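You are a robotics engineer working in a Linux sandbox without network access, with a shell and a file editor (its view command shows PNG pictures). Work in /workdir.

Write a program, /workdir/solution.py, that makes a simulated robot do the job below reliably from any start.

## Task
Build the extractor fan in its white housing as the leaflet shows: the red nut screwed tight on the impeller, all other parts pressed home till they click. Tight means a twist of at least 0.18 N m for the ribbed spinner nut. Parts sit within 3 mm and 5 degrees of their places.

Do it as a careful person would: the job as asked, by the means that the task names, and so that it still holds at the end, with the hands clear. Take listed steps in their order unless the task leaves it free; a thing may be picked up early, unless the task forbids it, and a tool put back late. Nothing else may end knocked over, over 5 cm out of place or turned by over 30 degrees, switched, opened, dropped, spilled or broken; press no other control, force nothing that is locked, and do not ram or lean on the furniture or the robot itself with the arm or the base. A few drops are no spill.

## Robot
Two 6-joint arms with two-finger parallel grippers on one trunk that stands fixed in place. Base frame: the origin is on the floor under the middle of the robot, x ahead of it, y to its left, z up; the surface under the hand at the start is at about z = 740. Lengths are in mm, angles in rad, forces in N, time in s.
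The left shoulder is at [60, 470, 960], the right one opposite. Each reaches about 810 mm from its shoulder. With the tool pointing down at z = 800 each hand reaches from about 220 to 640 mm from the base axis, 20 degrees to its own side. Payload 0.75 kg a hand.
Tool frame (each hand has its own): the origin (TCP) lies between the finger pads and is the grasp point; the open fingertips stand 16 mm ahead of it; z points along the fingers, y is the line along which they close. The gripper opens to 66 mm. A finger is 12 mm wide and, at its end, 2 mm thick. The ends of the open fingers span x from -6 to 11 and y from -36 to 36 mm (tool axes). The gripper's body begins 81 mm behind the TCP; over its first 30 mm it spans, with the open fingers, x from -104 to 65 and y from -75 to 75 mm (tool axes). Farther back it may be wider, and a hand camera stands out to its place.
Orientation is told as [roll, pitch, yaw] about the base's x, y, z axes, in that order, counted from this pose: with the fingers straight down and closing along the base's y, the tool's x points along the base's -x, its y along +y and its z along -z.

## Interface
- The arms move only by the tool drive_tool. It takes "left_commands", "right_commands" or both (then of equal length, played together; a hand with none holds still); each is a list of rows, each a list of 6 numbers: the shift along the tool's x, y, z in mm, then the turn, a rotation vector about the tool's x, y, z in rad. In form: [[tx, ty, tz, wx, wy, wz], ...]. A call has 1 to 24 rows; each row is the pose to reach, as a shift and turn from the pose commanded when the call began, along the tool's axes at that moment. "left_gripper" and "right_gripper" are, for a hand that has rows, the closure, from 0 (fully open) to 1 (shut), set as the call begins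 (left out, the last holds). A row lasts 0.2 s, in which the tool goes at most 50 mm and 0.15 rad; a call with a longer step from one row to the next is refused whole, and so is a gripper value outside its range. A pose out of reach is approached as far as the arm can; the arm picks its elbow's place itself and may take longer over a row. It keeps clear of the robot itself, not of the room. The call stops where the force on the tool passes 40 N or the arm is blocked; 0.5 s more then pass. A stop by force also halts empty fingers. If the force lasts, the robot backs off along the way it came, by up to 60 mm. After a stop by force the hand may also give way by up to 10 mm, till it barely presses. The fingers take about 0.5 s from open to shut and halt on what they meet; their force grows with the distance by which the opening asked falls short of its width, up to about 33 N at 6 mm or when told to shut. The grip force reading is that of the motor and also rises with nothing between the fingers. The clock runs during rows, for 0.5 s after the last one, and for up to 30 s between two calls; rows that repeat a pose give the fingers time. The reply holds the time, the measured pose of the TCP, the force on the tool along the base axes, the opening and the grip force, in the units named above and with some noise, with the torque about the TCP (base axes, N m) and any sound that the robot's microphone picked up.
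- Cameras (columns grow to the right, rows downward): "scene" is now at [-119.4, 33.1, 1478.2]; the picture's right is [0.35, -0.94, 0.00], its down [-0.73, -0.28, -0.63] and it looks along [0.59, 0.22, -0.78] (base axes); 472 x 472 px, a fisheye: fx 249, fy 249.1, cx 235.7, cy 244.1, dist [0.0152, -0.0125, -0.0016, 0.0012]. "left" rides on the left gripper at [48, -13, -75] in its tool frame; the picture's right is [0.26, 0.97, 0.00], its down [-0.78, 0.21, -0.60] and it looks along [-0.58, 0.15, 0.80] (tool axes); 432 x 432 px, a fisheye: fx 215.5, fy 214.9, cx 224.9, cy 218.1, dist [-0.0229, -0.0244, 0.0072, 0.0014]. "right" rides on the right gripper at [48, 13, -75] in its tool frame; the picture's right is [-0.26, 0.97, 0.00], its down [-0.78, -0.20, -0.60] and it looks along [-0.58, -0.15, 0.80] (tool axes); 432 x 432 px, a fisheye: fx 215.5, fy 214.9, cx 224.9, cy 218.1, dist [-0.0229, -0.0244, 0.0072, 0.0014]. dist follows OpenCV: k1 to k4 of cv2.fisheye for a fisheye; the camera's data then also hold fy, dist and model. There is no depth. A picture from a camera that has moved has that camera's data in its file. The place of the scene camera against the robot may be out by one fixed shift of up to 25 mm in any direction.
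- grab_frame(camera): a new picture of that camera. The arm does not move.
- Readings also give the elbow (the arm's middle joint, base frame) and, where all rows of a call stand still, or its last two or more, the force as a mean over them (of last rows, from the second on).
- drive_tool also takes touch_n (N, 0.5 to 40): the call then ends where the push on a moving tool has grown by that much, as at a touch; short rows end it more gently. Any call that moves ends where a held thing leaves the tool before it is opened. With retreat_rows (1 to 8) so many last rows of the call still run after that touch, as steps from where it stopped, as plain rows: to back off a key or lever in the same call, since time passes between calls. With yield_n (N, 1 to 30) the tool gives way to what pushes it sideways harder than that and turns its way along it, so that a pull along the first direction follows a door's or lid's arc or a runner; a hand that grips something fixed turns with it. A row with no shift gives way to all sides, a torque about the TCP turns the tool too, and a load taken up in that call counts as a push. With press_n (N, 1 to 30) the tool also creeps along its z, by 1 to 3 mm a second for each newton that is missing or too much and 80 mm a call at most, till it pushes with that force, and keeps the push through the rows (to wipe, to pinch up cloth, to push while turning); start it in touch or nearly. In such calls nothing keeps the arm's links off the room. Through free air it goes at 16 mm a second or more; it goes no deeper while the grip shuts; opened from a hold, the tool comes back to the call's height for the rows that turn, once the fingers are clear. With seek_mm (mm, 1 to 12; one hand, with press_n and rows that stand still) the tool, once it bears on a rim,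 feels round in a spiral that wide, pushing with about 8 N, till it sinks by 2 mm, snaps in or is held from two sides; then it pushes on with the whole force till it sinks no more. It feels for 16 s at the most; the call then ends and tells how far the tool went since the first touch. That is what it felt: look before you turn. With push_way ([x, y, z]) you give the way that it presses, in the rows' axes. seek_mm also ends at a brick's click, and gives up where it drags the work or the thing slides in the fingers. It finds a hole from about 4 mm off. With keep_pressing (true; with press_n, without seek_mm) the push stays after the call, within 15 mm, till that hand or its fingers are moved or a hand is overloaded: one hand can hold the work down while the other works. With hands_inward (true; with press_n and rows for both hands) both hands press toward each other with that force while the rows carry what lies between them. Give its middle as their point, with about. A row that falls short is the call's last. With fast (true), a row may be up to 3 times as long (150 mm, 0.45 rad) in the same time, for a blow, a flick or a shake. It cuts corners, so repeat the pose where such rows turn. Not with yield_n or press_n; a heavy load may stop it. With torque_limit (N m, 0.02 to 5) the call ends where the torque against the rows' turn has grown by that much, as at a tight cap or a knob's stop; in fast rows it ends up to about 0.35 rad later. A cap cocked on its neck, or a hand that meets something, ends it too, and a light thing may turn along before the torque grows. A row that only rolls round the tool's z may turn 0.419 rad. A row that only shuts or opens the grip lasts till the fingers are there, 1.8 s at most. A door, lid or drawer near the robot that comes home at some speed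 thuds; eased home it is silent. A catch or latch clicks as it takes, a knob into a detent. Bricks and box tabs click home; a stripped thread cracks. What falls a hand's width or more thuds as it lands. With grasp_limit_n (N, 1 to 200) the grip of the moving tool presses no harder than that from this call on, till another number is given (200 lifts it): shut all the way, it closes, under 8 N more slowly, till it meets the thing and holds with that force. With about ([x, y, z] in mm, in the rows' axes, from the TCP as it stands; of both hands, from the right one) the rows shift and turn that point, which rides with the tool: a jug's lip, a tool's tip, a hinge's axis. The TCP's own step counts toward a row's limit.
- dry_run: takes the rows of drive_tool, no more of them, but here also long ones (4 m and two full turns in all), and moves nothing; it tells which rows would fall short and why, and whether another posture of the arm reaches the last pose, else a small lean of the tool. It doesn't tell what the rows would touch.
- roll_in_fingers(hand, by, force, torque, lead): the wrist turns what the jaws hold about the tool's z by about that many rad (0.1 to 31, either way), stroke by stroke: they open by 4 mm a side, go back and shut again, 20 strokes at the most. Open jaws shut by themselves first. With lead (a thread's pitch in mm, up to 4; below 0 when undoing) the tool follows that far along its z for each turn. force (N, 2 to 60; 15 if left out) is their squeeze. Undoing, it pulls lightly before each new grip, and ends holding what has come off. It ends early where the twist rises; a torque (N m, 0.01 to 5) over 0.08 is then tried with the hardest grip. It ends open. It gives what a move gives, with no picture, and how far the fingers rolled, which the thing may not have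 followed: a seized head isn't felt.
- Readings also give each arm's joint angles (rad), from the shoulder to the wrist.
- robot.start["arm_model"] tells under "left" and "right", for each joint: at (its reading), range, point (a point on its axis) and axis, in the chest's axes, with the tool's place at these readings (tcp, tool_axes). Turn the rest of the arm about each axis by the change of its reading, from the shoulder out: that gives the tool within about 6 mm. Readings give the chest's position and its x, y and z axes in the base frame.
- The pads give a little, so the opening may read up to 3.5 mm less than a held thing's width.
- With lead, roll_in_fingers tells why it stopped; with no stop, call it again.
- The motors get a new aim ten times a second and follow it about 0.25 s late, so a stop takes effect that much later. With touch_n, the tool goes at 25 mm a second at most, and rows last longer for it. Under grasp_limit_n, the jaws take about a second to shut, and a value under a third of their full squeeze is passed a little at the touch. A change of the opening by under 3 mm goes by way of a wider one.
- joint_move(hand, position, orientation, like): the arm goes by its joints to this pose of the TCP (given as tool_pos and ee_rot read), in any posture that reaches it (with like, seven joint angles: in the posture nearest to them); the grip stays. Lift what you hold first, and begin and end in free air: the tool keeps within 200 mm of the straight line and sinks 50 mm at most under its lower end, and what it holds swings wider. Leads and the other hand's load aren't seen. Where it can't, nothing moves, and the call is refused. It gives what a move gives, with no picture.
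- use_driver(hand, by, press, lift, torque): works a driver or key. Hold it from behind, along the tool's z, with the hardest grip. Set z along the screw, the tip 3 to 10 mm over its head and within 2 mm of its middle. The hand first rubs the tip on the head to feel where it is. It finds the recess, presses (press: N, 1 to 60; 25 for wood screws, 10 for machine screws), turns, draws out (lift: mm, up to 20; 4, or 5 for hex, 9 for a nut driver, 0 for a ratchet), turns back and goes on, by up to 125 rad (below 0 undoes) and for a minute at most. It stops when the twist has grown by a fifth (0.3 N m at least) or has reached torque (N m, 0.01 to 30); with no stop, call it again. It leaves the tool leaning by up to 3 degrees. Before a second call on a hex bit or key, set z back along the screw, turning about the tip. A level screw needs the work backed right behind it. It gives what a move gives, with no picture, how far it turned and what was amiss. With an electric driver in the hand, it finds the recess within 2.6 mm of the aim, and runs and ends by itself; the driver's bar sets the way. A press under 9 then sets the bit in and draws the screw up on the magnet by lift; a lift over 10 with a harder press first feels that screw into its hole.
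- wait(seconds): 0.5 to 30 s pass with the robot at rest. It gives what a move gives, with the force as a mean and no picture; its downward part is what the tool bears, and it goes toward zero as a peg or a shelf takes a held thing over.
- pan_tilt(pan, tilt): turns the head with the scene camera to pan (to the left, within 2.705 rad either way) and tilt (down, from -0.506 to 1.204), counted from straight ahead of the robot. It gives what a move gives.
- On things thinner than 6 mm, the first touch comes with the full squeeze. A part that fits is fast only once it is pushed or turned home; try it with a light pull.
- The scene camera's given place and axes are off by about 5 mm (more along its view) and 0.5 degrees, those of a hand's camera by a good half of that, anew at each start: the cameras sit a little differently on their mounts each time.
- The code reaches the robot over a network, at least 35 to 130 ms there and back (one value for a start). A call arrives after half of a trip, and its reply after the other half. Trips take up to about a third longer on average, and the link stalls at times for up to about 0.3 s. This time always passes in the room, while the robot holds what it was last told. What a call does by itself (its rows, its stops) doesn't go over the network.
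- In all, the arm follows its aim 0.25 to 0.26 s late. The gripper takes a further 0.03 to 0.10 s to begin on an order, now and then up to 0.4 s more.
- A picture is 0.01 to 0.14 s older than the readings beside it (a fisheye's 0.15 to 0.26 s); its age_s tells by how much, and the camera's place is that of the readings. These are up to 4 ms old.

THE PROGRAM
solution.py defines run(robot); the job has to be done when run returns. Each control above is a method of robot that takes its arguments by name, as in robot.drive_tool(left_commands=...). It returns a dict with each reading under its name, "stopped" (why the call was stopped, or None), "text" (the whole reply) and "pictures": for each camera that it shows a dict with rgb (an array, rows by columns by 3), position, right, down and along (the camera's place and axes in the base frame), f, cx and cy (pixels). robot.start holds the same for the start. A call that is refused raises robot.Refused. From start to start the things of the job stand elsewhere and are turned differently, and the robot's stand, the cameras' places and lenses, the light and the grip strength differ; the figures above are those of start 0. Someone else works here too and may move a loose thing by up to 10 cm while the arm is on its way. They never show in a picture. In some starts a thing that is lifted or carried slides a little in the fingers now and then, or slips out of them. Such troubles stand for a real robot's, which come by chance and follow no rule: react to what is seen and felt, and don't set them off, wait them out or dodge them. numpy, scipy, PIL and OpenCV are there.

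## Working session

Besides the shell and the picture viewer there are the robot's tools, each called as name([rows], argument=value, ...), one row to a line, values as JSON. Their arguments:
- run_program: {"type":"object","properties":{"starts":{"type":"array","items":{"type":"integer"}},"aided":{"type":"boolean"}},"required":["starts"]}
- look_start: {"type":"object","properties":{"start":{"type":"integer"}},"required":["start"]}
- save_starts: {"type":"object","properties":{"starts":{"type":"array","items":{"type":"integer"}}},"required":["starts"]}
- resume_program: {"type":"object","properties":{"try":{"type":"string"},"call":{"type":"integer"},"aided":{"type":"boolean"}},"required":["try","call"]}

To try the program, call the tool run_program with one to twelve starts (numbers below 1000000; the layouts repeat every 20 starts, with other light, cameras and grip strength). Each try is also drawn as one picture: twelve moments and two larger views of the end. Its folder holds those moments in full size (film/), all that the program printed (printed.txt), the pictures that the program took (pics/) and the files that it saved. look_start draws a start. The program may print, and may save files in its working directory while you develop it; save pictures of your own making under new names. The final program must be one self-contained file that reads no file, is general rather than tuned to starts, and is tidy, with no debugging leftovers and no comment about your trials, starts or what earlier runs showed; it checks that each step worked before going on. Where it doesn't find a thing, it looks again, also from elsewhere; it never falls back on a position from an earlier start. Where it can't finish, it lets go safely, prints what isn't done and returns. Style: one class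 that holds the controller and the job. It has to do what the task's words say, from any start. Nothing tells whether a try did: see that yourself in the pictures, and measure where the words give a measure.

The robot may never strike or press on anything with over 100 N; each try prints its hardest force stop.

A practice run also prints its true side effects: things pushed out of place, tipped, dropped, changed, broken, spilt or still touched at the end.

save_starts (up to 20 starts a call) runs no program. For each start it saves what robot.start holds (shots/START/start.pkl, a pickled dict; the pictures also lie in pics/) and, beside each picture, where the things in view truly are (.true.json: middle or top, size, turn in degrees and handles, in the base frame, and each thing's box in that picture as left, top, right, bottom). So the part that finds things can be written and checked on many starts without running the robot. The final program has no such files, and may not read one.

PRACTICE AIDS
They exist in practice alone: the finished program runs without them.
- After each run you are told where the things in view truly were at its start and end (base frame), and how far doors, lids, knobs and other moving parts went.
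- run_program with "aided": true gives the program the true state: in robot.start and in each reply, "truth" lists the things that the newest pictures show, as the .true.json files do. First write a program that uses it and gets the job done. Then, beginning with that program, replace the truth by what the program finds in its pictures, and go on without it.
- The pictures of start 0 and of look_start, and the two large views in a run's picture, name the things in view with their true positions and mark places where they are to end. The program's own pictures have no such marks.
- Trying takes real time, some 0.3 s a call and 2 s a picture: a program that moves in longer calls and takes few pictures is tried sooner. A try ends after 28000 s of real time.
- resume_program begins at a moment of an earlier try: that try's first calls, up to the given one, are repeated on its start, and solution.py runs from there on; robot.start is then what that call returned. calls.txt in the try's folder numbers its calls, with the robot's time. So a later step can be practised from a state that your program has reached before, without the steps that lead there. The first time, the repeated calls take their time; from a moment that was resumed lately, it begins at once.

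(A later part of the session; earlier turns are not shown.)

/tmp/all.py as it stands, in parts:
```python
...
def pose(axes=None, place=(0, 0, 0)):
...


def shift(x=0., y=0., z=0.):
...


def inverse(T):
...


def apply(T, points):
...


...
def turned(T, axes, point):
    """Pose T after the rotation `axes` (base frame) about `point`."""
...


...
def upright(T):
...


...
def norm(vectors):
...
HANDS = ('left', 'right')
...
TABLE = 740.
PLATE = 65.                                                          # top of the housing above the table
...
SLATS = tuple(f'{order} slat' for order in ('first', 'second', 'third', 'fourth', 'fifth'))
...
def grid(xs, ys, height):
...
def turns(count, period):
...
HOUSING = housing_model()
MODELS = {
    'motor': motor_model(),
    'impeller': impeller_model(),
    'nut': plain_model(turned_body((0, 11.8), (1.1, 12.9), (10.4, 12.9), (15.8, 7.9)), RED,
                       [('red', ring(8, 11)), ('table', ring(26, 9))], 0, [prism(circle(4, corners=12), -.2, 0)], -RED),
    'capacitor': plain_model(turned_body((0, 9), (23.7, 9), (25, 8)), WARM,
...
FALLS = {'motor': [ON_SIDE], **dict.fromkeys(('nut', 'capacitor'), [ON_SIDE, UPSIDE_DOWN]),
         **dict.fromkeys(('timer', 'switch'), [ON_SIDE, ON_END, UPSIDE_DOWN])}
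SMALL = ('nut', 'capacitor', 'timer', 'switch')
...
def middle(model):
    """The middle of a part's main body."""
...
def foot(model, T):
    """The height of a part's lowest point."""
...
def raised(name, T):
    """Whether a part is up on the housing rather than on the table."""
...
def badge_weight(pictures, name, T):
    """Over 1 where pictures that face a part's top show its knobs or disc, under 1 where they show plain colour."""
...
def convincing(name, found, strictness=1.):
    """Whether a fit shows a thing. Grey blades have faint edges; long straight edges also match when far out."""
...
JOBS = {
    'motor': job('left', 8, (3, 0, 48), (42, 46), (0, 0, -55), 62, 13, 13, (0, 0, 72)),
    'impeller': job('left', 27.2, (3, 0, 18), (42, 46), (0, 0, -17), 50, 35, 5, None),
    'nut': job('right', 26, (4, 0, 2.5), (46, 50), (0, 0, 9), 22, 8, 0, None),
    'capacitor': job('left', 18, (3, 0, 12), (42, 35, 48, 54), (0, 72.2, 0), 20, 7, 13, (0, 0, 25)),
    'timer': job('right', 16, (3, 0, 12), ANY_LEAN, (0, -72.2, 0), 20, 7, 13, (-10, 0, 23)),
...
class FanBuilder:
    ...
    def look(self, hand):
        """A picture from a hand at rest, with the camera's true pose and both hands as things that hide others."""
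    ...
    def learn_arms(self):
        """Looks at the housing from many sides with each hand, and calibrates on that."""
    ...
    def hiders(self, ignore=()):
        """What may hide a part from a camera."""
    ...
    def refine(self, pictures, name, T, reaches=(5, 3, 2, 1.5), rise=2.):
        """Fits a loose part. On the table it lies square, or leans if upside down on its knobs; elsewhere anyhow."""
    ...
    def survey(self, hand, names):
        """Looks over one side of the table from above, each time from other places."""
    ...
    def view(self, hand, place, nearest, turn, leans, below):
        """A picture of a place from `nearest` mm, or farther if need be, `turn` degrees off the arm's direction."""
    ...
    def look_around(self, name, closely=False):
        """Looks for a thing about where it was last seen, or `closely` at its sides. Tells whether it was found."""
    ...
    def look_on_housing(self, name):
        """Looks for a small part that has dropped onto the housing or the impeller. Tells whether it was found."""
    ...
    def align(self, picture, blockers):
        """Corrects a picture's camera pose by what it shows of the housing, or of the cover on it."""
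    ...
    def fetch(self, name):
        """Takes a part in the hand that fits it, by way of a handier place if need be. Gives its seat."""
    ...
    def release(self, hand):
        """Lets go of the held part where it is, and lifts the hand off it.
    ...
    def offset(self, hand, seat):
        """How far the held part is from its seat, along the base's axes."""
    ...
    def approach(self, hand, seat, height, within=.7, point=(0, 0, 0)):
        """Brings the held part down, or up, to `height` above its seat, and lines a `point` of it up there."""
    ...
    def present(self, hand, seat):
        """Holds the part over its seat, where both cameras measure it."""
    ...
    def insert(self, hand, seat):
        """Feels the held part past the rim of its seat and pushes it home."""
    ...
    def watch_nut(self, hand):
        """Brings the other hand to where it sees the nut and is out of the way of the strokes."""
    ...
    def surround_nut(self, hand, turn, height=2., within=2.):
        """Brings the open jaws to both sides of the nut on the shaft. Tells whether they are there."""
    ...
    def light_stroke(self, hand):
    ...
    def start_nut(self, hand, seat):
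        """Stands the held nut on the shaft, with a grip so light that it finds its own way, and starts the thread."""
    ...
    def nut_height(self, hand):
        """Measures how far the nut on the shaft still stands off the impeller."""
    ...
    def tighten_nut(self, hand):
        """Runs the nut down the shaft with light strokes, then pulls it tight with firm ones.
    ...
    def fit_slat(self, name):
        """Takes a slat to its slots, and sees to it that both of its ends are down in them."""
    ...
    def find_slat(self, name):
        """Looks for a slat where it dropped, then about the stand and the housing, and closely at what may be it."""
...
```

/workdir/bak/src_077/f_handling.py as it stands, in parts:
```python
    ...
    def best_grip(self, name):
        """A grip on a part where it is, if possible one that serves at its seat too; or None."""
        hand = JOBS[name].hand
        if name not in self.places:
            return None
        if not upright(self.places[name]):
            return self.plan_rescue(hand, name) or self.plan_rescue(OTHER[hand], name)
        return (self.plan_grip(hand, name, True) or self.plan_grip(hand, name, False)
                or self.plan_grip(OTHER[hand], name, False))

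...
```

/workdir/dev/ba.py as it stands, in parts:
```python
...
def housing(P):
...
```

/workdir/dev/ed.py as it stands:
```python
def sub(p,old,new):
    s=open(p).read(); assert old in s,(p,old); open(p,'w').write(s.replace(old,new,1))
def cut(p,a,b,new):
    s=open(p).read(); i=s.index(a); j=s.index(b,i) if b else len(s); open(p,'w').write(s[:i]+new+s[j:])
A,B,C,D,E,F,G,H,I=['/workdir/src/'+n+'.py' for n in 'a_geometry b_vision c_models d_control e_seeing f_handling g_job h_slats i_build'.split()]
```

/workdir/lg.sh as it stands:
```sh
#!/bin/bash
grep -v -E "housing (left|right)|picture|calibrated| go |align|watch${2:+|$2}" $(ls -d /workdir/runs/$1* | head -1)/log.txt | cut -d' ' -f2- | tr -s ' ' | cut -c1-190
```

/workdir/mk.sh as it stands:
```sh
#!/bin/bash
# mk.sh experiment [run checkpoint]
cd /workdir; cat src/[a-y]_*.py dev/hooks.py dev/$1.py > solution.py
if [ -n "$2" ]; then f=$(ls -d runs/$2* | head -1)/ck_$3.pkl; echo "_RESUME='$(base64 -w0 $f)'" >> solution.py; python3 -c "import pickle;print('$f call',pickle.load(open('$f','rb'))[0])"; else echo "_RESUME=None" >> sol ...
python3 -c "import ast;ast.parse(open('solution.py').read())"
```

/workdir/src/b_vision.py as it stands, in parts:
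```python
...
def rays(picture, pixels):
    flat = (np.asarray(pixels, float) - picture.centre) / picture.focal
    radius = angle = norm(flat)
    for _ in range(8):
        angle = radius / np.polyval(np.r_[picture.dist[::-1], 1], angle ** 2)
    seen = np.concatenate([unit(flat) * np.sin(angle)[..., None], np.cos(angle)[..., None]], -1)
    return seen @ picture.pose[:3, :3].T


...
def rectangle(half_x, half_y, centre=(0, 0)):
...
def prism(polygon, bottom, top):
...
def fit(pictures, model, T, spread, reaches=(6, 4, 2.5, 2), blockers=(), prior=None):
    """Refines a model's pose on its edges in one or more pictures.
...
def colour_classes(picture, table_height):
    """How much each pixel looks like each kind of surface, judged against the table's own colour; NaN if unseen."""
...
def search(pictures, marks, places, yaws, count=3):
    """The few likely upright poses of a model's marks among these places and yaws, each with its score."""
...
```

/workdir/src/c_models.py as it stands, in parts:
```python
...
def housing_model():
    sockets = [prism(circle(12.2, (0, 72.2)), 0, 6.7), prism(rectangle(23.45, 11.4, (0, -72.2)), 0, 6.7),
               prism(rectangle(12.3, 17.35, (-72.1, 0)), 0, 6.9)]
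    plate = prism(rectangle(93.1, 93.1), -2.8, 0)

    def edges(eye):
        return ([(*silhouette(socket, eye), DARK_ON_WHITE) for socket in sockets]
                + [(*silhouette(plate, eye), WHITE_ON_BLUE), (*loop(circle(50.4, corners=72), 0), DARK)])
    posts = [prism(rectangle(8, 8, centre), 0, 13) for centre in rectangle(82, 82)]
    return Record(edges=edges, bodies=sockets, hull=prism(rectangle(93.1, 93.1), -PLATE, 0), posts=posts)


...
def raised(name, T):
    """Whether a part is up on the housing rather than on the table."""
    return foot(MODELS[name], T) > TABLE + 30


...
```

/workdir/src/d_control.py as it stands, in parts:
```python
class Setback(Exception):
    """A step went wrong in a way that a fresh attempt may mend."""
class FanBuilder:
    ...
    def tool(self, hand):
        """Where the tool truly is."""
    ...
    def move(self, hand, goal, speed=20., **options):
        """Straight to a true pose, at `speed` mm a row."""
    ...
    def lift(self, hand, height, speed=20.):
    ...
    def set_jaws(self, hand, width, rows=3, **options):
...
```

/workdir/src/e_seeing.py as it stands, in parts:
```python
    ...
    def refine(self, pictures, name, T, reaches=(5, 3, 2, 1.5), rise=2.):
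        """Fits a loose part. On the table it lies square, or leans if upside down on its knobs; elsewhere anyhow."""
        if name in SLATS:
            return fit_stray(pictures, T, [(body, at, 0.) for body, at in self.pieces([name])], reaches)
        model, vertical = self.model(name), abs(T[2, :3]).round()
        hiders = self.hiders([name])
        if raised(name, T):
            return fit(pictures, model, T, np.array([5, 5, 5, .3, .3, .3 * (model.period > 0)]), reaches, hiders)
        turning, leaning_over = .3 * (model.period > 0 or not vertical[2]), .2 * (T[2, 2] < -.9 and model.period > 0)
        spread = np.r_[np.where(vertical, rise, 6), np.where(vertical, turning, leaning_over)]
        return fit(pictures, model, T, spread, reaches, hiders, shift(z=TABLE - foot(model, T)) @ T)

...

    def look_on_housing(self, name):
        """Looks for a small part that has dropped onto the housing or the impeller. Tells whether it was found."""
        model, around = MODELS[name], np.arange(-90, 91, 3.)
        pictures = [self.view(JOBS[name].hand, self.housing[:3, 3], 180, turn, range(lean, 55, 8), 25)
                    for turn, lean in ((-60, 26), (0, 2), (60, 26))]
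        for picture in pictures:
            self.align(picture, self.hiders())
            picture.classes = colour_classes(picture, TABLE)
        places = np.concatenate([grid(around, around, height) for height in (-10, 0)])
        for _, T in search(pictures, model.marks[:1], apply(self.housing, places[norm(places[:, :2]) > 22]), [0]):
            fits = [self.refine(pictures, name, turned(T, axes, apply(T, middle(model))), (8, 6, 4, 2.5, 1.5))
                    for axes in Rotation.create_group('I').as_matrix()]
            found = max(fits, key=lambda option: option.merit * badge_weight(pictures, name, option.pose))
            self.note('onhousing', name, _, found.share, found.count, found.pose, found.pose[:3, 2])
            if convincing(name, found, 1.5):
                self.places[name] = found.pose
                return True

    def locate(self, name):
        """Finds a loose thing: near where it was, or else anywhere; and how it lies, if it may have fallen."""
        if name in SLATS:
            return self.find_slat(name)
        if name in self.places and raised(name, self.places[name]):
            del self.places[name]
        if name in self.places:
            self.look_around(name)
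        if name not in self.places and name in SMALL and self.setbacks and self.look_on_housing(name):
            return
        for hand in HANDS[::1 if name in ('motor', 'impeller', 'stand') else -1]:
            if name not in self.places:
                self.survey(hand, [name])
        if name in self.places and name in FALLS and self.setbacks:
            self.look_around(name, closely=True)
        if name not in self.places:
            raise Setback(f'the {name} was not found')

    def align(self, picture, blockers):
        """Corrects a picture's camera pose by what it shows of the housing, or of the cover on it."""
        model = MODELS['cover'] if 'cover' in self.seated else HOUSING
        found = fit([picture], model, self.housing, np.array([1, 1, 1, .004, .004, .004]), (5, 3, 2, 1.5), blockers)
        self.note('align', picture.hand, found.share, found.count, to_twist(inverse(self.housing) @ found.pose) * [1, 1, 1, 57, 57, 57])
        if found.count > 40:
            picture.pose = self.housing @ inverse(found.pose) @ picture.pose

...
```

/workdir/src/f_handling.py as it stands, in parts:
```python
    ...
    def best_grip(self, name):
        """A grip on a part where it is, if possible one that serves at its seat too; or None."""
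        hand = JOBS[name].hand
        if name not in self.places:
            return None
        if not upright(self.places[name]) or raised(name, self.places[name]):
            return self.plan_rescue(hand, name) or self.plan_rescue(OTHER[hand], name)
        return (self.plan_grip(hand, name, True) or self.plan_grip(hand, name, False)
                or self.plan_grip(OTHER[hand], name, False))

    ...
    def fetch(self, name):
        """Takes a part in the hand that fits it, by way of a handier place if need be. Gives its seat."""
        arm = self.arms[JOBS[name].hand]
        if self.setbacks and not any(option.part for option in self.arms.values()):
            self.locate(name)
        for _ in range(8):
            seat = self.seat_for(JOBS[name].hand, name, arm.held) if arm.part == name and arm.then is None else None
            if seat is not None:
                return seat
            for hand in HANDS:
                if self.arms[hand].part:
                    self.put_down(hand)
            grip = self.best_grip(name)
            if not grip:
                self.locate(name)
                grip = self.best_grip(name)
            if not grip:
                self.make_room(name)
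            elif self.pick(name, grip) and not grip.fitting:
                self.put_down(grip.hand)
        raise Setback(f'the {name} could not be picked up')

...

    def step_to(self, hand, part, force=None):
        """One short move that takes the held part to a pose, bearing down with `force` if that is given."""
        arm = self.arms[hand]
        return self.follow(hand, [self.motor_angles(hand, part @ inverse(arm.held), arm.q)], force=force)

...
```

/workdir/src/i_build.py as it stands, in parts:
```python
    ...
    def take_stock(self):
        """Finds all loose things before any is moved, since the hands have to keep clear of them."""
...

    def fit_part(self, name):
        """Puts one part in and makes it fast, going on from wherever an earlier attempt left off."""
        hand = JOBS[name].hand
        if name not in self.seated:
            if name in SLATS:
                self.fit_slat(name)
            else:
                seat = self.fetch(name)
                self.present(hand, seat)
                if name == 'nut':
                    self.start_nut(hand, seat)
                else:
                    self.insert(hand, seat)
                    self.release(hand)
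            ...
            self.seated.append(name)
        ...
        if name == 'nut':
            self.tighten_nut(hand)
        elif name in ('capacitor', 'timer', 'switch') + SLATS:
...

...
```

View /workdir/v/a.png

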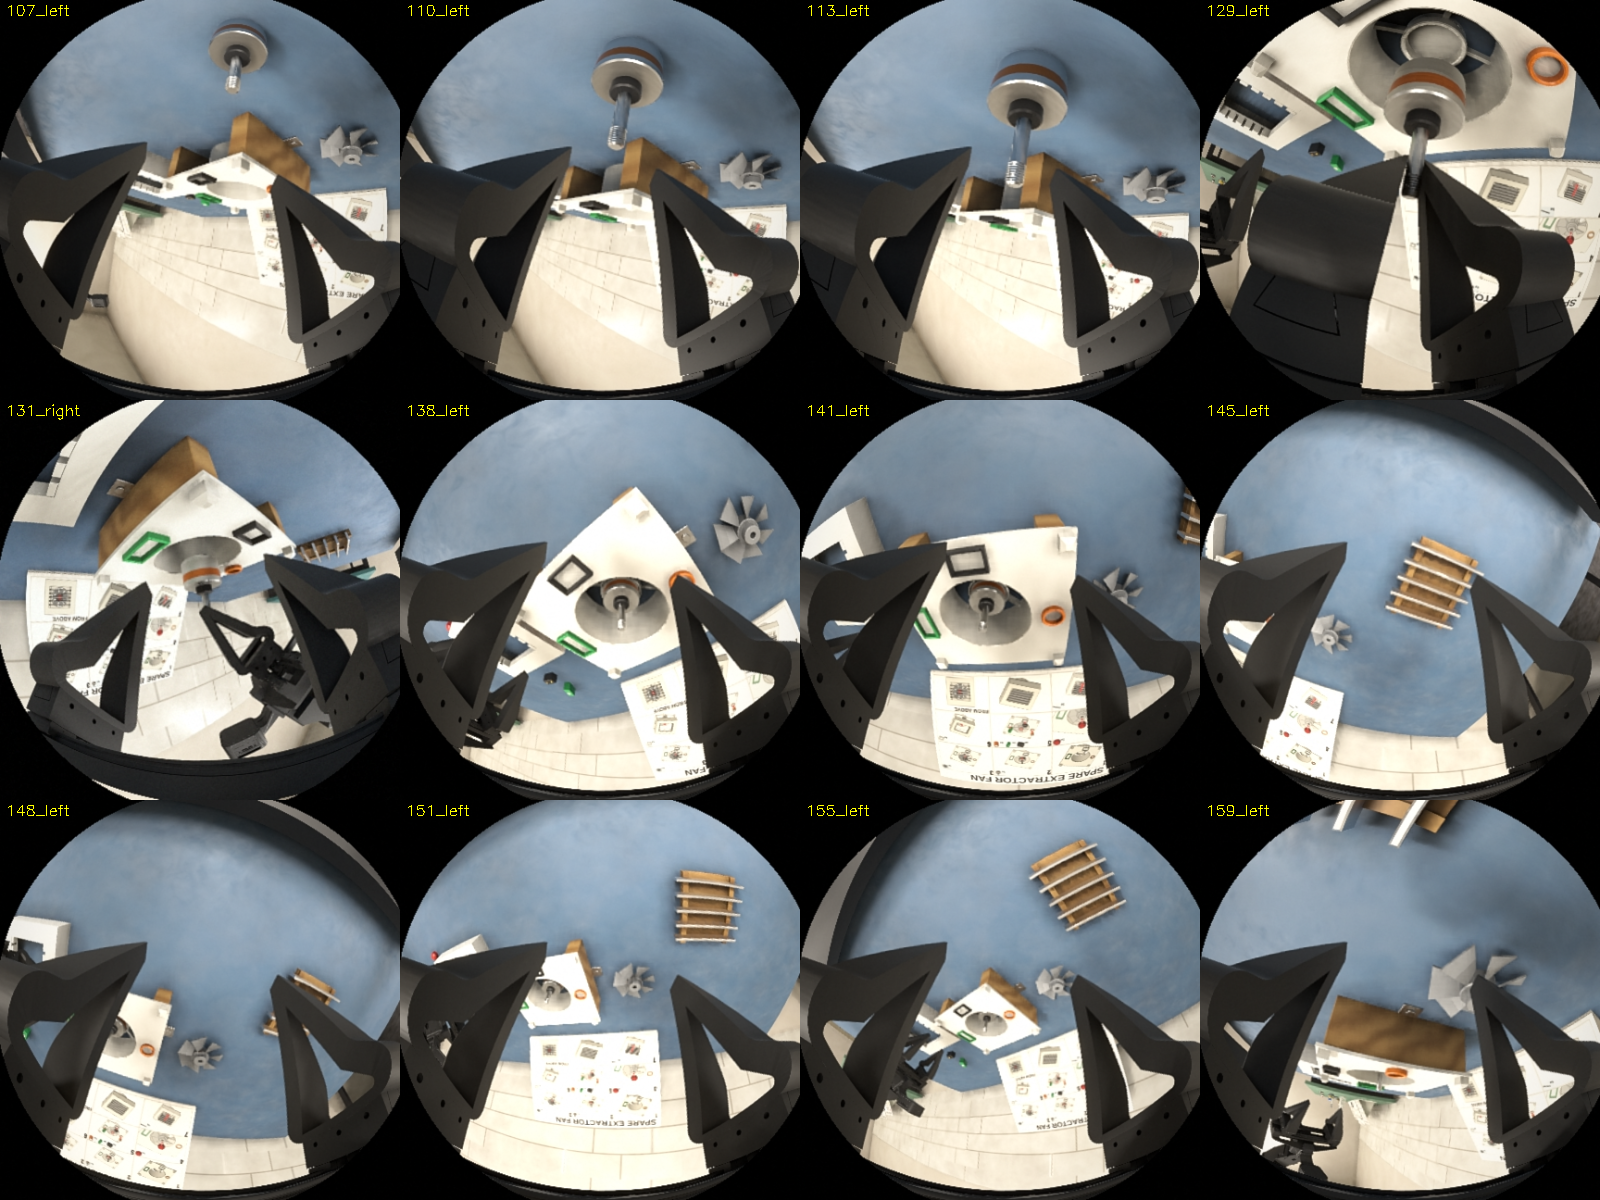

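```bash
cd /workdir && cp -r src bak/src_082 && cat > dev/x.py <<'EOF'
from ed import *
sub(C, """    return Record(edges=edges, bodies=sockets, hull=prism(rectangle(93.1, 93.1), -PLATE, 0), posts=posts)
""", """    well = [prism(rectangle(15, 30, (65.4, 0)) @ turn[:2, :2], -PLATE, -1) for turn in turns(8, 2 * np.pi)]
    return Record(edges=edges, bodies=sockets, hull=prism(rectangle(93.1, 93.1), -PLATE, 0), posts=posts, well=well)
""")
sub(C, """    \"\"\"Whether a part is up on the housing rather than on the table.\"\"\"
    return foot(MODELS[name], T) > TABLE + 30""", """    \"\"\"Whether a part is in or on the housing rather than on the table.\"\"\"
    return foot(MODELS[name], T) > TABLE + 7""")
sub(E, """        if raised(name, T):
            return fit(""", """        if raised(name, T):
            hiders += [(wall, self.housing, 0.) for wall in HOUSING.well]
            return fit(""")
cut(E, "    def look_on_housing(", "    def align(", '''    def look_on_housing(self, name):
        """Looks for a dropped part at its seat, and for a small one all over the housing. Tells whether it's there."""
        job, model, around = JOBS[name], MODELS[name], np.arange(-90, 91, 3.)
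        nearest = 240 if name == 'cover' else 180
        pictures = [self.view(job.hand, self.housing[:3, 3], nearest, turn, range(lean, 55, 8), 25)
                    for turn, lean in ((-60, 26), (0, 2), (60, 26))]
        for picture in pictures:
            self.align(picture, self.hiders([name]))
            picture.classes = colour_classes(picture, TABLE)
        guesses = [self.housing @ shift(*job.seat) @ shift(z=z) @ start for z in (1, job.rim + 1)
                   for start in (model.starts if name == 'impeller' else [np.eye(4)])]
        places = np.concatenate([grid(around, around, height) for height in (-10, 0)])
        places = apply(self.housing, places[norm(places[:, :2]) > 22])
        for _, T in search(pictures, model.marks[:1], places, [0]) if name in SMALL else ():
            guesses += [turned(T, axes, apply(T, middle(model))) for axes in Rotation.create_group('I').as_matrix()]
        fits = [self.refine(pictures, name, guess, (8, 6, 4, 2.5, 1.5)) for guess in guesses]
        found = max(fits, key=lambda option: option.merit * badge_weight(pictures, name, option.pose))
        self.note('onhousing', name, found.share, found.count, inverse(self.housing @ shift(*job.seat)) @ found.pose, found.pose[:3, 2], [round(f.share, 2) for f in fits[:2]])
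        if convincing(name, found, 1.4):
            self.places[name] = found.pose
        return convincing(name, found, 1.4)

    def locate(self, name):
        """Finds a loose thing: near where it was, or else anywhere; and how it lies, if it may have fallen."""
        if name in SLATS:
            return self.find_slat(name)
        looks = [self.look_on_housing] if name in JOBS and self.setbacks else []
        if name in self.places:
            over_housing = abs((self.places[name] - self.housing)[:2, 3]).max() < 100
            looks.insert(int(over_housing), self.look_around)
        any(look(name) for look in looks)
        for hand in HANDS[::1 if name in ('motor', 'impeller', 'stand') else -1]:
            if name not in self.places:
                self.survey(hand, [name])
        if name in self.places and name in FALLS and self.setbacks and not raised(name, self.places[name]):
            self.look_around(name, closely=True)
        if name not in self.places:
            raise Setback(f'the {name} was not found')

''')
sub(E, """        any(look(name) for look in looks)
""", """        for look in looks:
            if look(name):
                break
""")
sub(F, """        if not upright(self.places[name]) or raised(name, self.places[name]):
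""", """        if not upright(self.places[name]):
""")
sub(F, """        if self.setbacks and not any(option.part for option in self.arms.values()):
            self.locate(name)
        for _ in range(8):""", """        for _ in range(8):""")
sub(F, """    def step_to(self, hand, part, force=None):
""", """    def in_seat(self, name):
        \"\"\"Whether a part, as last seen, has entered its seat; the nut has when it stands on the shaft.\"\"\"
        if name not in self.places:
            return False
        job = JOBS[name]
        T = inverse(self.housing @ shift(*job.seat)) @ self.places[name]
        return upright(T) and norm(T[:2, 3]) < 3.5 and T[2, 3] < {'impeller': 4, 'nut': 10}.get(name, job.rim - 2)

    def step_to(self, hand, part, force=None):
""")
cut(I, "    def fit_part(self, name):", "        if name == 'nut':\n            self.tighten_nut", '''    def place_part(self, name):
        """Takes a part to its seat and leaves it there, unless it has dropped into that by itself."""
        hand = JOBS[name].hand
        if self.setbacks and not any(arm.part for arm in self.arms.values()):
            self.locate(name)
        if not self.in_seat(name):
            seat = self.fetch(name)
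            self.present(hand, seat)
            if name == 'nut':
                self.start_nut(hand, seat)
            else:
                self.insert(hand, seat)
                self.release(hand)
        height = (self.places[name] - self.housing)[2, 3] if name == 'nut' else JOBS[name].seat[2]
        self.places[name] = self.housing @ shift(*JOBS[name].seat[:2], height)

    def fit_part(self, name):
        """Puts one part in and makes it fast, going on from wherever an earlier attempt left off."""
        if name not in self.seated:
            if name in SLATS:
                self.fit_slat(name)
            else:
                self.place_part(name)
            self.seated.append(name)
            self.note('checkpoint', name.split()[0] + 'in')
''')
sub(I, "self.tighten_nut(hand)", "self.tighten_nut(JOBS[name].hand)")
EOF
cd dev && python3 x.py; cat > e29.py <<'EOF'
def experiment(b):
    b.learn_arms(); b.take_stock()
    rng=np.random.default_rng(int(abs(b.housing[0,3])*1e4)%100000)
    dropped=set(); present=b.present
    def drop(hand,seat):
        arm=b.arms[hand]; name=arm.part; present(hand,seat)
        if name in dropped: return
        dropped.add(name); job=JOBS[name]
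        low = name in ('impeller','nut') or rng.random()<.5
        if low: b.approach(hand,seat,job.rim+(1.5 if name in ('impeller','nut') else 4),.5)
        else: b.move(hand,shift(z=job.hover-4)@seat@inverse(arm.held),10)
        b.note('DROP',name,low,b.offset(hand,seat))
        b.places[name]=pose(None,[*(b.tool(hand)@arm.held)[:2,3],TABLE]); arm.part=None
        b.set_jaws(hand,min(arm.gripped+12,66)); b.lift(hand,15)
        raise Setback('induced')
    b.present=drop
    def tighten(hand):
        b.watch_nut(hand); b.surround_nut(hand,0); h0=b.nut_height(hand)
        for _ in range(5): b.light_stroke(hand)
        b.note('NUT',h0,b.nut_height(hand)); b.lift(hand,35)
    b.tighten_nut=tighten
    for name in list(JOBS)[:7]:
        b.setbacks=0; n0=b.robot.n
        if name in ('motor','impeller','capacitor','nut'):
            keep=b.places[name]; b.note('NEG',name,b.look_on_housing(name)); b.places[name]=keep
        while name not in b.done and b.setbacks<3 and b.robot.n<n0+170:
            try: b.fit_part(name); b.done.append(name); b.note('RESULT',name,b.catches)
            except Setback as e: b.note('Setback',e); b.setbacks+=1
        print(name,name in b.done,b.setbacks)
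        if name not in b.done and name in ('motor','impeller'): break
EOF
cd ..; ./mk.sh e29
```

```text
(no output)
```

run_program(starts=[124,125,126,127], aided=true)

```text
start 124: the program crashed; ended at 490 s after 271 calls; force stops 0; side effects: none; picture: runs/083_start124/film.png
truly, at the start (base frame, mm): fan impeller middle [560.0, 175.0, 753.0], turned -88.0 degrees; fan motor middle [417.0, 179.0, 776.0], turned -74.0 degrees; ribbed spinner nut middle [391.0, -360.0, 748.0], turned -59.0 degrees; capacitor middle [448.0, -386.0, 752.0], turned -88.0 degrees; timer module middle [640.0, -405.0, 752.0], turned -90.0 degrees; switch module middle [726.0, -288.0, 752.0], turned -116.0 degrees; fan cover middle [551.0, -243.0, 761.0], turned -76.0 degrees; grille slat middle [527.0, 391.0, 760.0], turned -115.0 degrees; grille slat middle [552.0, 380.0, 760.0], turned -115.0 degrees; grille slat middle [577.0, 368.0, 760.0], turned -115.0 degrees; grille slat middle [603.0, 356.0, 760.0], turned -115.0 degrees; grille slat middle [628.0, 345.0, 760.0], turned -115.0 degrees; slat stand middle [577.0, 368.0, 748.0], turned -115.0 degrees
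truly, at the end (base frame, mm): fan impeller middle [560.0, 175.0, 753.0], turned -88.0 degrees; fan motor middle [590.0, -10.0, 790.0], turned -85.0 degrees; ribbed spinner nut middle [391.0, -360.0, 748.0], turned -59.0 degrees; capacitor middle [448.0, -386.0, 752.0], turned -88.0 degrees; timer module middle [640.0, -405.0, 752.0], turned -90.0 degrees; switch module middle [726.0, -288.0, 752.0], turned -116.0 degrees; fan cover middle [498.0, -231.0, 761.0], turned -77.0 degrees; grille slat middle [527.0, 391.0, 760.0], turned -115.0 degrees; grille slat middle [552.0, 380.0, 760.0], turned -115.0 degrees; grille slat middle [577.0, 368.0, 760.0], turned -115.0 degrees; grille slat middle [603.0, 356.0, 760.0], turned -115.0 degrees; grille slat middle [628.0, 345.0, 760.0], turned -115.0 degrees; slat stand middle [577.0, 368.0, 748.0], turned -115.0 degrees; leaflet middle [801.0, -40.0, 873.0], turned -92.0 degrees
motor False 2
Traceback (most recent call last):
  File "solution.py", line 2302, in run
    _LOG.flush(); _dump(b)
                  ~~~~~^^^
  File "solution.py", line 2294, in _dump
    _pickle.dump(dict(pics=pics,replies=b.robot.replies,state=_state(b)),open('dump.pkl','wb'))
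    ~~~~~~~~~~~~^^^^^^^^^^^^^^^^^^^^^^^^^^^^^^^^^^^^^^^^^^^^^^^^^^^^^^^^^^^^^^^^^^^^^^^^^^^^^^^
AttributeError: Can't get local object 'experiment.<locals>.drop'

start 125: the program crashed; ended at 376 s after 211 calls; force stops 0; side effects: none; picture: runs/083_start125/film.png
truly, at the start (base frame, mm): fan impeller middle [561.0, 208.0, 753.0], turned -117.0 degrees; fan motor middle [459.0, 61.0, 776.0], turned -72.0 degrees; ribbed spinner nut middle [375.0, -373.0, 748.0], turned -111.0 degrees; timer module middle [756.0, -319.0, 752.0], turned -91.0 degrees; switch module middle [655.0, -440.0, 752.0], turned -73.0 degrees; fan cover middle [523.0, -223.0, 761.0], turned -81.0 degrees; grille slat middle [554.0, 354.0, 760.0], turned -58.0 degrees; grille slat middle [577.0, 369.0, 760.0], turned -58.0 degrees; grille slat middle [601.0, 384.0, 760.0], turned -58.0 degrees; grille slat middle [625.0, 399.0, 760.0], turned -58.0 degrees; grille slat middle [649.0, 413.0, 760.0], turned -58.0 degrees
truly, at the end (base frame, mm): fan impeller middle [561.0, 208.0, 753.0], turned -117.0 degrees; fan motor middle [592.0, -15.0, 787.0], turned -105.0 degrees; ribbed spinner nut middle [375.0, -373.0, 748.0], turned -111.0 degrees; capacitor middle [532.0, -397.0, 752.0], turned -100.0 degrees; timer module middle [756.0, -319.0, 752.0], turned -91.0 degrees; fan cover middle [523.0, -223.0, 761.0], turned -81.0 degrees; grille slat middle [554.0, 354.0, 760.0], turned -58.0 degrees; grille slat middle [577.0, 369.0, 760.0], turned -58.0 degrees; grille slat middle [601.0, 384.0, 760.0], turned -58.0 degrees; grille slat middle [625.0, 399.0, 760.0], turned -58.0 degrees; grille slat middle [649.0, 413.0, 760.0], turned -58.0 degrees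; slat stand middle [601.0, 384.0, 748.0], turned -58.0 degrees; leaflet middle [856.0, 68.0, 873.0], turned -86.0 degrees
motor False 3
Traceback (most recent call last):
  File "solution.py", line 2302, in run
    _LOG.flush(); _dump(b)
                  ~~~~~^^^
  File "solution.py", line 2294, in _dump
    _pickle.dump(dict(pics=pics,replies=b.robot.replies,state=_state(b)),open('dump.pkl','wb'))
    ~~~~~~~~~~~~^^^^^^^^^^^^^^^^^^^^^^^^^^^^^^^^^^^^^^^^^^^^^^^^^^^^^^^^^^^^^^^^^^^^^^^^^^^^^^^
AttributeError: Can't get local object 'experiment.<locals>.drop'

start 126: the program crashed; ended at 296 s after 176 calls; force stops 0; side effects: none; picture: runs/083_start126/film.png
truly, at the start (base frame, mm): fan impeller middle [619.0, 243.0, 753.0], turned -87.0 degrees; fan motor middle [397.0, 56.0, 776.0], turned -114.0 degrees; ribbed spinner nut middle [400.0, -266.0, 748.0], turned -53.0 degrees; capacitor middle [556.0, -420.0, 752.0], turned -97.0 degrees; timer module middle [670.0, -276.0, 752.0], turned -83.0 degrees; switch module middle [603.0, -441.0, 752.0], turned -114.0 degrees; fan cover middle [535.0, -255.0, 761.0], turned -89.0 degrees; grille slat middle [543.0, 369.0, 760.0], turned -80.0 degrees; grille slat middle [571.0, 374.0, 760.0], turned -80.0 degrees; grille slat middle [598.0, 379.0, 760.0], turned -80.0 degrees; grille slat middle [626.0, 384.0, 760.0], turned -80.0 degrees; grille slat middle [654.0, 389.0, 760.0], turned -80.0 degrees
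truly, at the end (base frame, mm): fan impeller middle [619.0, 243.0, 753.0], turned -87.0 degrees; fan motor middle [595.0, -3.0, 789.0], turned -100.0 degrees; ribbed spinner nut middle [400.0, -266.0, 748.0], turned -53.0 degrees; capacitor middle [556.0, -420.0, 752.0], turned -97.0 degrees; timer module middle [670.0, -276.0, 752.0], turned -83.0 degrees; switch module middle [603.0, -441.0, 752.0], turned -114.0 degrees; fan cover middle [535.0, -255.0, 761.0], turned -89.0 degrees; grille slat middle [543.0, 369.0, 760.0], turned -80.0 degrees; grille slat middle [571.0, 374.0, 760.0], turned -80.0 degrees; grille slat middle [598.0, 379.0, 760.0], turned -80.0 degrees; grille slat middle [626.0, 384.0, 760.0], turned -80.0 degrees; grille slat middle [654.0, 389.0, 760.0], turned -80.0 degrees; slat stand middle [598.0, 379.0, 748.0], turned -80.0 degrees; leaflet middle [860.0, 104.0, 873.0], turned -77.0 degrees
motor False 3
Traceback (most recent call last):
  File "solution.py", line 2302, in run
    _LOG.flush(); _dump(b)
                  ~~~~~^^^
  File "solution.py", line 2294, in _dump
    _pickle.dump(dict(pics=pics,replies=b.robot.replies,state=_state(b)),open('dump.pkl','wb'))
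    ~~~~~~~~~~~~^^^^^^^^^^^^^^^^^^^^^^^^^^^^^^^^^^^^^^^^^^^^^^^^^^^^^^^^^^^^^^^^^^^^^^^^^^^^^^^
AttributeError: Can't get local object 'experiment.<locals>.drop'

start 127: the program crashed; ended at 224 s after 136 calls; force stops 0; side effects: none; picture: runs/083_start127/film.png
truly, at the start (base frame, mm): fan impeller middle [634.0, 222.0, 753.0], turned -95.0 degrees; fan motor middle [489.0, 127.0, 776.0], turned -55.0 degrees; ribbed spinner nut middle [434.0, -409.0, 748.0], turned -57.0 degrees; timer module middle [681.0, -298.0, 752.0], turned -94.0 degrees; switch module middle [722.0, -343.0, 752.0], turned -117.0 degrees; fan cover middle [537.0, -239.0, 761.0], turned -84.0 degrees; grille slat middle [407.0, 335.0, 760.0], turned -77.0 degrees; grille slat middle [435.0, 342.0, 760.0], turned -77.0 degrees; grille slat middle [462.0, 348.0, 760.0], turned -77.0 degrees; grille slat middle [489.0, 354.0, 760.0], turned -77.0 degrees; grille slat middle [517.0, 360.0, 760.0], turned -77.0 degrees; slat stand middle [462.0, 348.0, 748.0], turned -77.0 degrees
truly, at the end (base frame, mm): fan impeller middle [634.0, 222.0, 753.0], turned -95.0 degrees; fan motor middle [580.0, 0.0, 787.0], turned -36.0 degrees; ribbed spinner nut middle [434.0, -409.0, 748.0], turned -57.0 degrees; switch module middle [722.0, -343.0, 752.0], turned -117.0 degrees; fan cover middle [537.0, -239.0, 761.0], turned -84.0 degrees; grille slat middle [407.0, 335.0, 760.0], turned -77.0 degrees; grille slat middle [435.0, 342.0, 760.0], turned -77.0 degrees; grille slat middle [462.0, 348.0, 760.0], turned -77.0 degrees; grille slat middle [489.0, 354.0, 760.0], turned -77.0 degrees; grille slat middle [517.0, 360.0, 760.0], turned -77.0 degrees; leaflet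 middle [818.0, 93.0, 873.0], turned -86.0 degrees; slat stand middle [462.0, 348.0, 748.0], turned -77.0 degrees
^^^^^^^^^^^^^^^^^^^^^^^^^^^^^^^^^^^^^^^^^^^^^^^^^^^^^
AttributeError: Can't get local object 'experiment.<locals>.drop'

Traceback (most recent call last):
  File "solution.py", line 2302, in run
    _LOG.flush(); _dump(b)
                  ~~~~~^^^
  File "solution.py", line 2294, in _dump
    _pickle.dump(dict(pics=pics,replies=b.robot.replies,state=_state(b)),open('dump.pkl','wb'))
    ~~~~~~~~~~~~^^^^^^^^^^^^^^^^^^^^^^^^^^^^^^^^^^^^^^^^^^^^^^^^^^^^^^^^^^^^^^^^^^^^^^^^^^^^^^^
AttributeError: Can't get local object 'experiment.<locals>.drop'
```

```bash
cd /workdir; for s in 124 125 126 127; do echo == $s; ./lg.sh 083_start$s "spot|settled|near|lower|sweep" | grep -v "truth.*cover" | grep -v "^ *c[0-9]* !! $" | tail -22 | cut -c1-200; done
```

```text
== 124
c94 onhousing motor 0.28 72 T[-3.2 1.4 -8.2 2.5 1.7 0. ] [ 0.03 -0.04 1. ] [0.28, 0.21]
c94 NEG motor False
c106 gripped motor 6.70
 truth motor 580 0 847 y-87 t0
c118 measure motor 0.71 235 [ 0.5 -0.81 1.01 0.36 0.12 -0. ] T[ -0.5 0.2 6.2 0.4 0.6 -12.9] [166, 174, 171, 168, 176, 45]
c119 DROP motor False [-1.5 2.1 52.97]
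c121 Setback induced
 truth motor 590 -10 790 y-85 t40
c130 onhousing motor 0.31 97 T[-0.7 -0.5 2. -2.8 -3. 0. ] [-0.05 0.05 1. ] [0.31, 0.27]
c162 onhousing motor 0.37 107 T[-5.2 2.8 0.2 2.5 6.7 -0. ] [ 0.12 -0.04 0.99] [0.37, 0.29]
c214 onhousing motor 0.38 112 T[-2.8 1.7 0.4 0.9 2.1 -0. ] [ 0.04 -0.02 1. ] [0.38, 0.31]
c250 onhousing motor 0.33 96 T[-5.1 0.3 0.4 -0.6 5.9 0. ] [0.1 0.01 0.99] [0.33, 0.28]
c271 Setback the motor was not found
== 125
 truth capacitor 532 -397 752 y-100 t0
c94 onhousing motor 0.32 91 T[-8.1 4.7 -2.1 11.9 14.2 0. ] [ 0.24 -0.21 0.95] [0.32, 0.21]
c94 NEG motor False
c106 gripped motor 7.00
 truth motor 581 0 846 y-99 t1
c118 measure motor 0.66 215 [ 0.65 0.48 0.2 0.3 0.64 -0. ] T[ 1. 0.6 5.2 0.9 0.8 -26.4] [141, 137, 149, 150, 149, 139]
c119 DROP motor False [-0.29 1.1 55.18]
c121 Setback induced
 truth motor 592 -15 787 y-105 t53
c131 onhousing motor 0.26 81 T[-3.9 4.2 0.9 10. 4.7 0. ] [ 0.08 -0.17 0.98] [0.26, 0.24]
c165 Setback the motor was not found
c175 onhousing motor 0.27 83 T[-5.9 5.2 1.5 10.9 7.5 -0. ] [ 0.13 -0.19 0.97] [0.27, 0.26]
c211 Setback the motor was not found
== 126
c94 onhousing motor 0.30 80 T[-4.5 3.6 -6.6 7.9 4.8 0. ] [ 0.08 -0.14 0.99] [0.3, 0.24]
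c94 NEG motor False
c106 gripped motor 6.60
 truth motor 581 0 847 y-85 t1
c118 measure motor 0.67 219 [ 0.29 -1.62 0.34 0.14 -0.1 0. ] T[ 1.2 0.1 6.2 0.8 -0. 29.4] [146, 139, 144, 138, 152, 25]
c119 DROP motor False [-1.99 0.7 55.2 ]
c121 Setback induced
 truth motor 595 -3 789 y-100 t45
c130 onhousing motor 0.35 104 T[-5.2 1.2 2.7 0.4 5.9 -0. ] [ 0.1 -0.01 0.99] [0.35, 0.29]
c146 Setback the motor was not found
c155 onhousing motor 0.36 105 T[-7.2 0.8 1.8 -0.4 10.1 0. ] [0.18 0.01 0.98] [0.36, 0.29]
c176 Setback the motor was not found
== 127
 truth capacitor 608 -406 752 y-89 t0
c94 onhousing motor 0.25 67 T[-2. 2.9 -9.4 11.8 8.6 0. ] [ 0.15 -0.2 0.97] [0.25, 0.13]
c94 NEG motor False
c107 gripped motor 6.60
 truth motor 580 -1 848 y-37 t0
c119 measure motor 0.61 195 [-0.34 -0.52 -0.17 0.34 0.26 -0. ] T[-0.4 -1.2 7.3 0.3 0.5 16.3] [119, 121, 117, 124, 128, 104]
c124 DROP motor True [ 0.38 0.47 16.77]
c126 Setback induced
 truth motor 580 0 787 y-36 t0
c135 onhousing motor 0.56 173 T[ 0.2 0.1 0.7 0.1 -0.5 0. ] [-0.01 -0. 1. ] [0.56, 0.45]
experiment:2334 fit_part:2210 _note:2269 Error AttributeError("Can't get local object 'experiment.<locals>.drop'")
```

```bash
cd /workdir; grep -n -E "BUMP|cover [0-9]|stopped" runs/083_start124/log.txt | cut -c1-170 | head; grep -B8 "cover 498" runs/083_start124/log.txt | cut -c1-150 | tail -9; python3 - <<'EOF'
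s=open('dev/e29.py').read()
s=s.replace("b.present=drop","FanBuilder.present=lambda self,h,s: drop(h,s)").replace("b.tighten_nut=tighten","FanBuilder.tighten_nut=lambda self,h: tighten(h)")
s=s.replace("low = name in ('impeller','nut') or","low = name in ('motor','impeller','nut') or").replace("('motor','impeller','capacitor','nut'):","('impeller','capacitor','nut'):")
s=s.replace("b.setbacks<3 and","b.setbacks<2+(name=='cover') and")
open('dev/e29.py','w').write(s)
EOF
./mk.sh e29
```

```text
67:103.4 c72 spot cover 1.00 0.73 567 T[ 551.1 -246.   740.2   -0.     0.    14. ] [0. 0. 1.] 
68:103.4 c72 spot cover 0.66 0.75 579 T[ 551.1 -246.1  740.2   -0.     0.    14. ] [0. 0. 1.] 
69:103.4 c72 spot cover 0.60 0.27 124 T[ 514.5 -100.5  739.8    0.    -0.    14. ] [ 0. -0.  1.] 
147:   truth cover 498 -231 761 y-77 t0
219.4 c134 go right 49.05 0.00 T[502.1 -62.  886.5 -90.6 150.5   4. ]
222.9 c137 picture 38 right
222.9 c137 spot motor 0.67 0.25 18 T[ 690.  -106.   761.    90.    -1.6   -1.6] [-0.04 -1.   -0.  ] [(5, 0, -1, 0), (2, 0, 0, 1), (2, 0, -1, 0), (2, -
222.9 c137 spot motor 0.46 0.42 14 T[ 557.2 -111.5  760.9    1.7  126.5  126.5] [0.03 1.   0.  ] [(6, 0, 1, 0), (5, 1, 0, 0), (5, 0, 1, 0), (3, 1, 0, 
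222.9 c137 spot motor 0.34 0.30 13 T[ 629.8 -126.8  761.    86.3  -30.1  -30.1] [-0.62 -0.78  0.  ] [(4, -1, -1, 0), (3, 0, 1, 0), (3, 0, -1, 0), (2, 
222.9 c137 go right 20.76 0.00 T[467.6 -65.2 853.5  19.8 158.9  -3.5]
232.5 c140 picture 39 right
232.5 c140 go right 16.29 0.00 T[ 521.1 -114.8  859.5  -53.8  166.7    2.4]
   truth cover 498 -231 761 y-77 t0
```

run_program(starts=[128,129,130,131], aided=true)

```text
start 128: the program ran to its end; ended at 1272 s after 772 calls; force stops 0; side effects: none; picture: runs/084_start128/film.png
truly, at the start (base frame, mm): fan impeller middle [555.0, 232.0, 753.0], turned -86.0 degrees; fan motor middle [451.0, 179.0, 776.0], turned -79.0 degrees; ribbed spinner nut middle [491.0, -396.0, 748.0], turned -116.0 degrees; capacitor middle [434.0, -290.0, 752.0], turned -112.0 degrees; timer module middle [590.0, -433.0, 752.0], turned -109.0 degrees; switch module middle [775.0, -362.0, 752.0], turned -121.0 degrees; fan cover middle [575.0, -225.0, 761.0], turned -74.0 degrees; grille slat middle [549.0, 373.0, 760.0], turned -91.0 degrees; grille slat middle [577.0, 372.0, 760.0], turned -91.0 degrees; grille slat middle [605.0, 372.0, 760.0], turned -91.0 degrees; grille slat middle [633.0, 371.0, 760.0], turned -91.0 degrees; grille slat middle [661.0, 370.0, 760.0], turned -91.0 degrees
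truly, at the end (base frame, mm): fan impeller middle [579.0, 1.0, 801.0], turned -75.0 degrees; ribbed spinner nut middle [580.0, 0.0, 828.0], turned -100.0 degrees; timer module middle [580.0, -72.0, 818.0], turned -89.0 degrees; fan cover middle [580.0, 0.0, 828.0], turned -90.0 degrees; grille slat middle [549.0, 373.0, 760.0], turned -91.0 degrees; grille slat middle [577.0, 372.0, 760.0], turned -91.0 degrees; grille slat middle [605.0, 372.0, 760.0], turned -91.0 degrees; grille slat middle [633.0, 371.0, 760.0], turned -91.0 degrees; grille slat middle [661.0, 370.0, 760.0], turned -91.0 degrees; slat stand middle [605.0, 372.0, 748.0], turned -91.0 degrees
motor True 1
impeller True 1
nut True 1
capacitor True 1
timer True 1
switch False 2
cover False 3

start 129: the program ran to its end; ended at 968 s after 599 calls; force stops 1, the hardest at 40 N; side effects: none; picture: runs/084_start129/film.png
truly, at the start (base frame, mm): fan impeller middle [620.0, 240.0, 753.0], turned -80.0 degrees; fan motor middle [513.0, 134.0, 776.0], turned -71.0 degrees; ribbed spinner nut middle [397.0, -253.0, 748.0], turned -79.0 degrees; switch module middle [717.0, -394.0, 752.0], turned -102.0 degrees; fan cover middle [588.0, -231.0, 761.0], turned -68.0 degrees; grille slat middle [565.0, 393.0, 760.0], turned -99.0 degrees; grille slat middle [593.0, 389.0, 760.0], turned -99.0 degrees; grille slat middle [620.0, 384.0, 760.0], turned -99.0 degrees; grille slat middle [648.0, 379.0, 760.0], turned -99.0 degrees; grille slat middle [675.0, 375.0, 760.0], turned -99.0 degrees
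truly, at the end (base frame, mm): fan impeller middle [580.0, 1.0, 801.0], turned -76.0 degrees; fan motor middle [580.0, 0.0, 786.0], turned -50.0 degrees; ribbed spinner nut middle [580.0, 0.0, 828.0], turned -61.0 degrees; capacitor middle [576.0, 72.0, 820.0], turned 91.0 degrees; switch module middle [405.0, -205.0, 752.0], turned 173.0 degrees; fan cover middle [580.0, 0.0, 827.0], turned -90.0 degrees; grille slat middle [565.0, 393.0, 760.0], turned -99.0 degrees; grille slat middle [593.0, 389.0, 760.0], turned -99.0 degrees; grille slat middle [620.0, 384.0, 760.0], turned -99.0 degrees; grille slat middle [648.0, 379.0, 760.0], turned -99.0 degrees; grille slat middle [675.0, 375.0, 760.0], turned -99.0 degrees; leaflet middle [885.0, 20.0, 873.0], turned -90.0 degrees; slat stand middle [620.0, 384.0, 748.0], turned -99.0 degrees
motor True 1
impeller True 1
nut True 1
capacitor False 2
timer False 2
switch False 2
cover True 1

start 130: the program ran to its end; ended at 1410 s after 913 calls; force stops 2, the hardest at 46 N; side effects: none; picture: runs/084_start130/film.png
truly, at the start (base frame, mm): fan impeller middle [641.0, 214.0, 753.0], turned -91.0 degrees; fan motor middle [539.0, 224.0, 776.0], turned -73.0 degrees; capacitor middle [438.0, -391.0, 752.0], turned -72.0 degrees; timer module middle [601.0, -375.0, 752.0], turned -90.0 degrees; switch module middle [726.0, -370.0, 752.0], turned -123.0 degrees; fan cover middle [552.0, -248.0, 761.0], turned -93.0 degrees; grille slat middle [426.0, 335.0, 760.0], turned -67.0 degrees; grille slat middle [452.0, 346.0, 760.0], turned -67.0 degrees; grille slat middle [477.0, 357.0, 760.0], turned -67.0 degrees; grille slat middle [503.0, 368.0, 760.0], turned -67.0 degrees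; grille slat middle [529.0, 379.0, 760.0], turned -67.0 degrees; slat stand middle [477.0, 357.0, 748.0], turned -67.0 degrees
truly, at the end (base frame, mm): fan impeller middle [581.0, 1.0, 801.0], turned -116.0 degrees; fan motor middle [580.0, 0.0, 786.0], turned -88.0 degrees; ribbed spinner nut middle [580.0, 0.0, 828.0], turned -63.0 degrees; capacitor middle [579.0, 72.0, 818.0], turned 37.0 degrees; switch module middle [555.0, 30.0, 809.0], turned 28.0 degrees; fan cover middle [580.0, 0.0, 828.0], turned -90.0 degrees; grille slat middle [426.0, 335.0, 760.0], turned -67.0 degrees; grille slat middle [452.0, 346.0, 760.0], turned -67.0 degrees; grille slat middle [477.0, 357.0, 760.0], turned -67.0 degrees; grille slat middle [503.0, 368.0, 760.0], turned -67.0 degrees; leaflet middle [826.0, 80.0, 873.0], turned -83.0 degrees; slat stand middle [477.0, 357.0, 748.0], turned -67.0 degrees
motor True 1
impeller True 1
nut True 1
capacitor True 1
timer True 1
switch False 2
cover False 3

start 131: the program ran to its end; ended at 1128 s after 691 calls; force stops 0; side effects: none; picture: runs/084_start131/film.png
truly, at the start (base frame, mm): fan impeller middle [616.0, 178.0, 753.0], turned -109.0 degrees; fan motor middle [415.0, 152.0, 776.0], turned -114.0 degrees; ribbed spinner nut middle [414.0, -353.0, 748.0], turned -85.0 degrees; capacitor middle [550.0, -361.0, 752.0], turned -108.0 degrees; timer module middle [746.0, -309.0, 752.0], turned -121.0 degrees; switch module middle [678.0, -299.0, 752.0], turned -101.0 degrees; fan cover middle [513.0, -229.0, 761.0], turned -90.0 degrees; grille slat middle [397.0, 332.0, 760.0], turned -93.0 degrees; grille slat middle [425.0, 331.0, 760.0], turned -93.0 degrees; grille slat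 middle [453.0, 329.0, 760.0], turned -93.0 degrees; grille slat middle [481.0, 328.0, 760.0], turned -93.0 degrees; grille slat middle [509.0, 326.0, 760.0], turned -93.0 degrees; slat stand middle [453.0, 329.0, 748.0], turned -93.0 degrees
truly, at the end (base frame, mm): fan impeller middle [580.0, 1.0, 801.0], turned -109.0 degrees; fan motor middle [580.0, 0.0, 786.0], turned -97.0 degrees; ribbed spinner nut middle [580.0, 0.0, 828.0], turned -62.0 degrees; capacitor middle [584.0, 71.0, 820.0], turned -59.0 degrees; timer module middle [580.0, -72.0, 818.0], turned -91.0 degrees; fan cover middle [580.0, 0.0, 827.0], turned -90.0 degrees; grille slat middle [397.0, 332.0, 760.0], turned -93.0 degrees; grille slat middle [425.0, 331.0, 760.0], turned -93.0 degrees; grille slat middle [453.0, 329.0, 760.0], turned -93.0 degrees; grille slat middle [481.0, 328.0, 760.0], turned -93.0 degrees; grille slat middle [509.0, 326.0, 760.0], turned -93.0 degrees; slat stand middle [453.0, 329.0, 748.0], turned -93.0 degrees; leaflet middle [910.0, 16.0, 873.0], turned -91.0 degrees
motor True 1
impeller True 1
nut True 1
capacitor False 2
timer True 1
switch False 2
cover True 2
```

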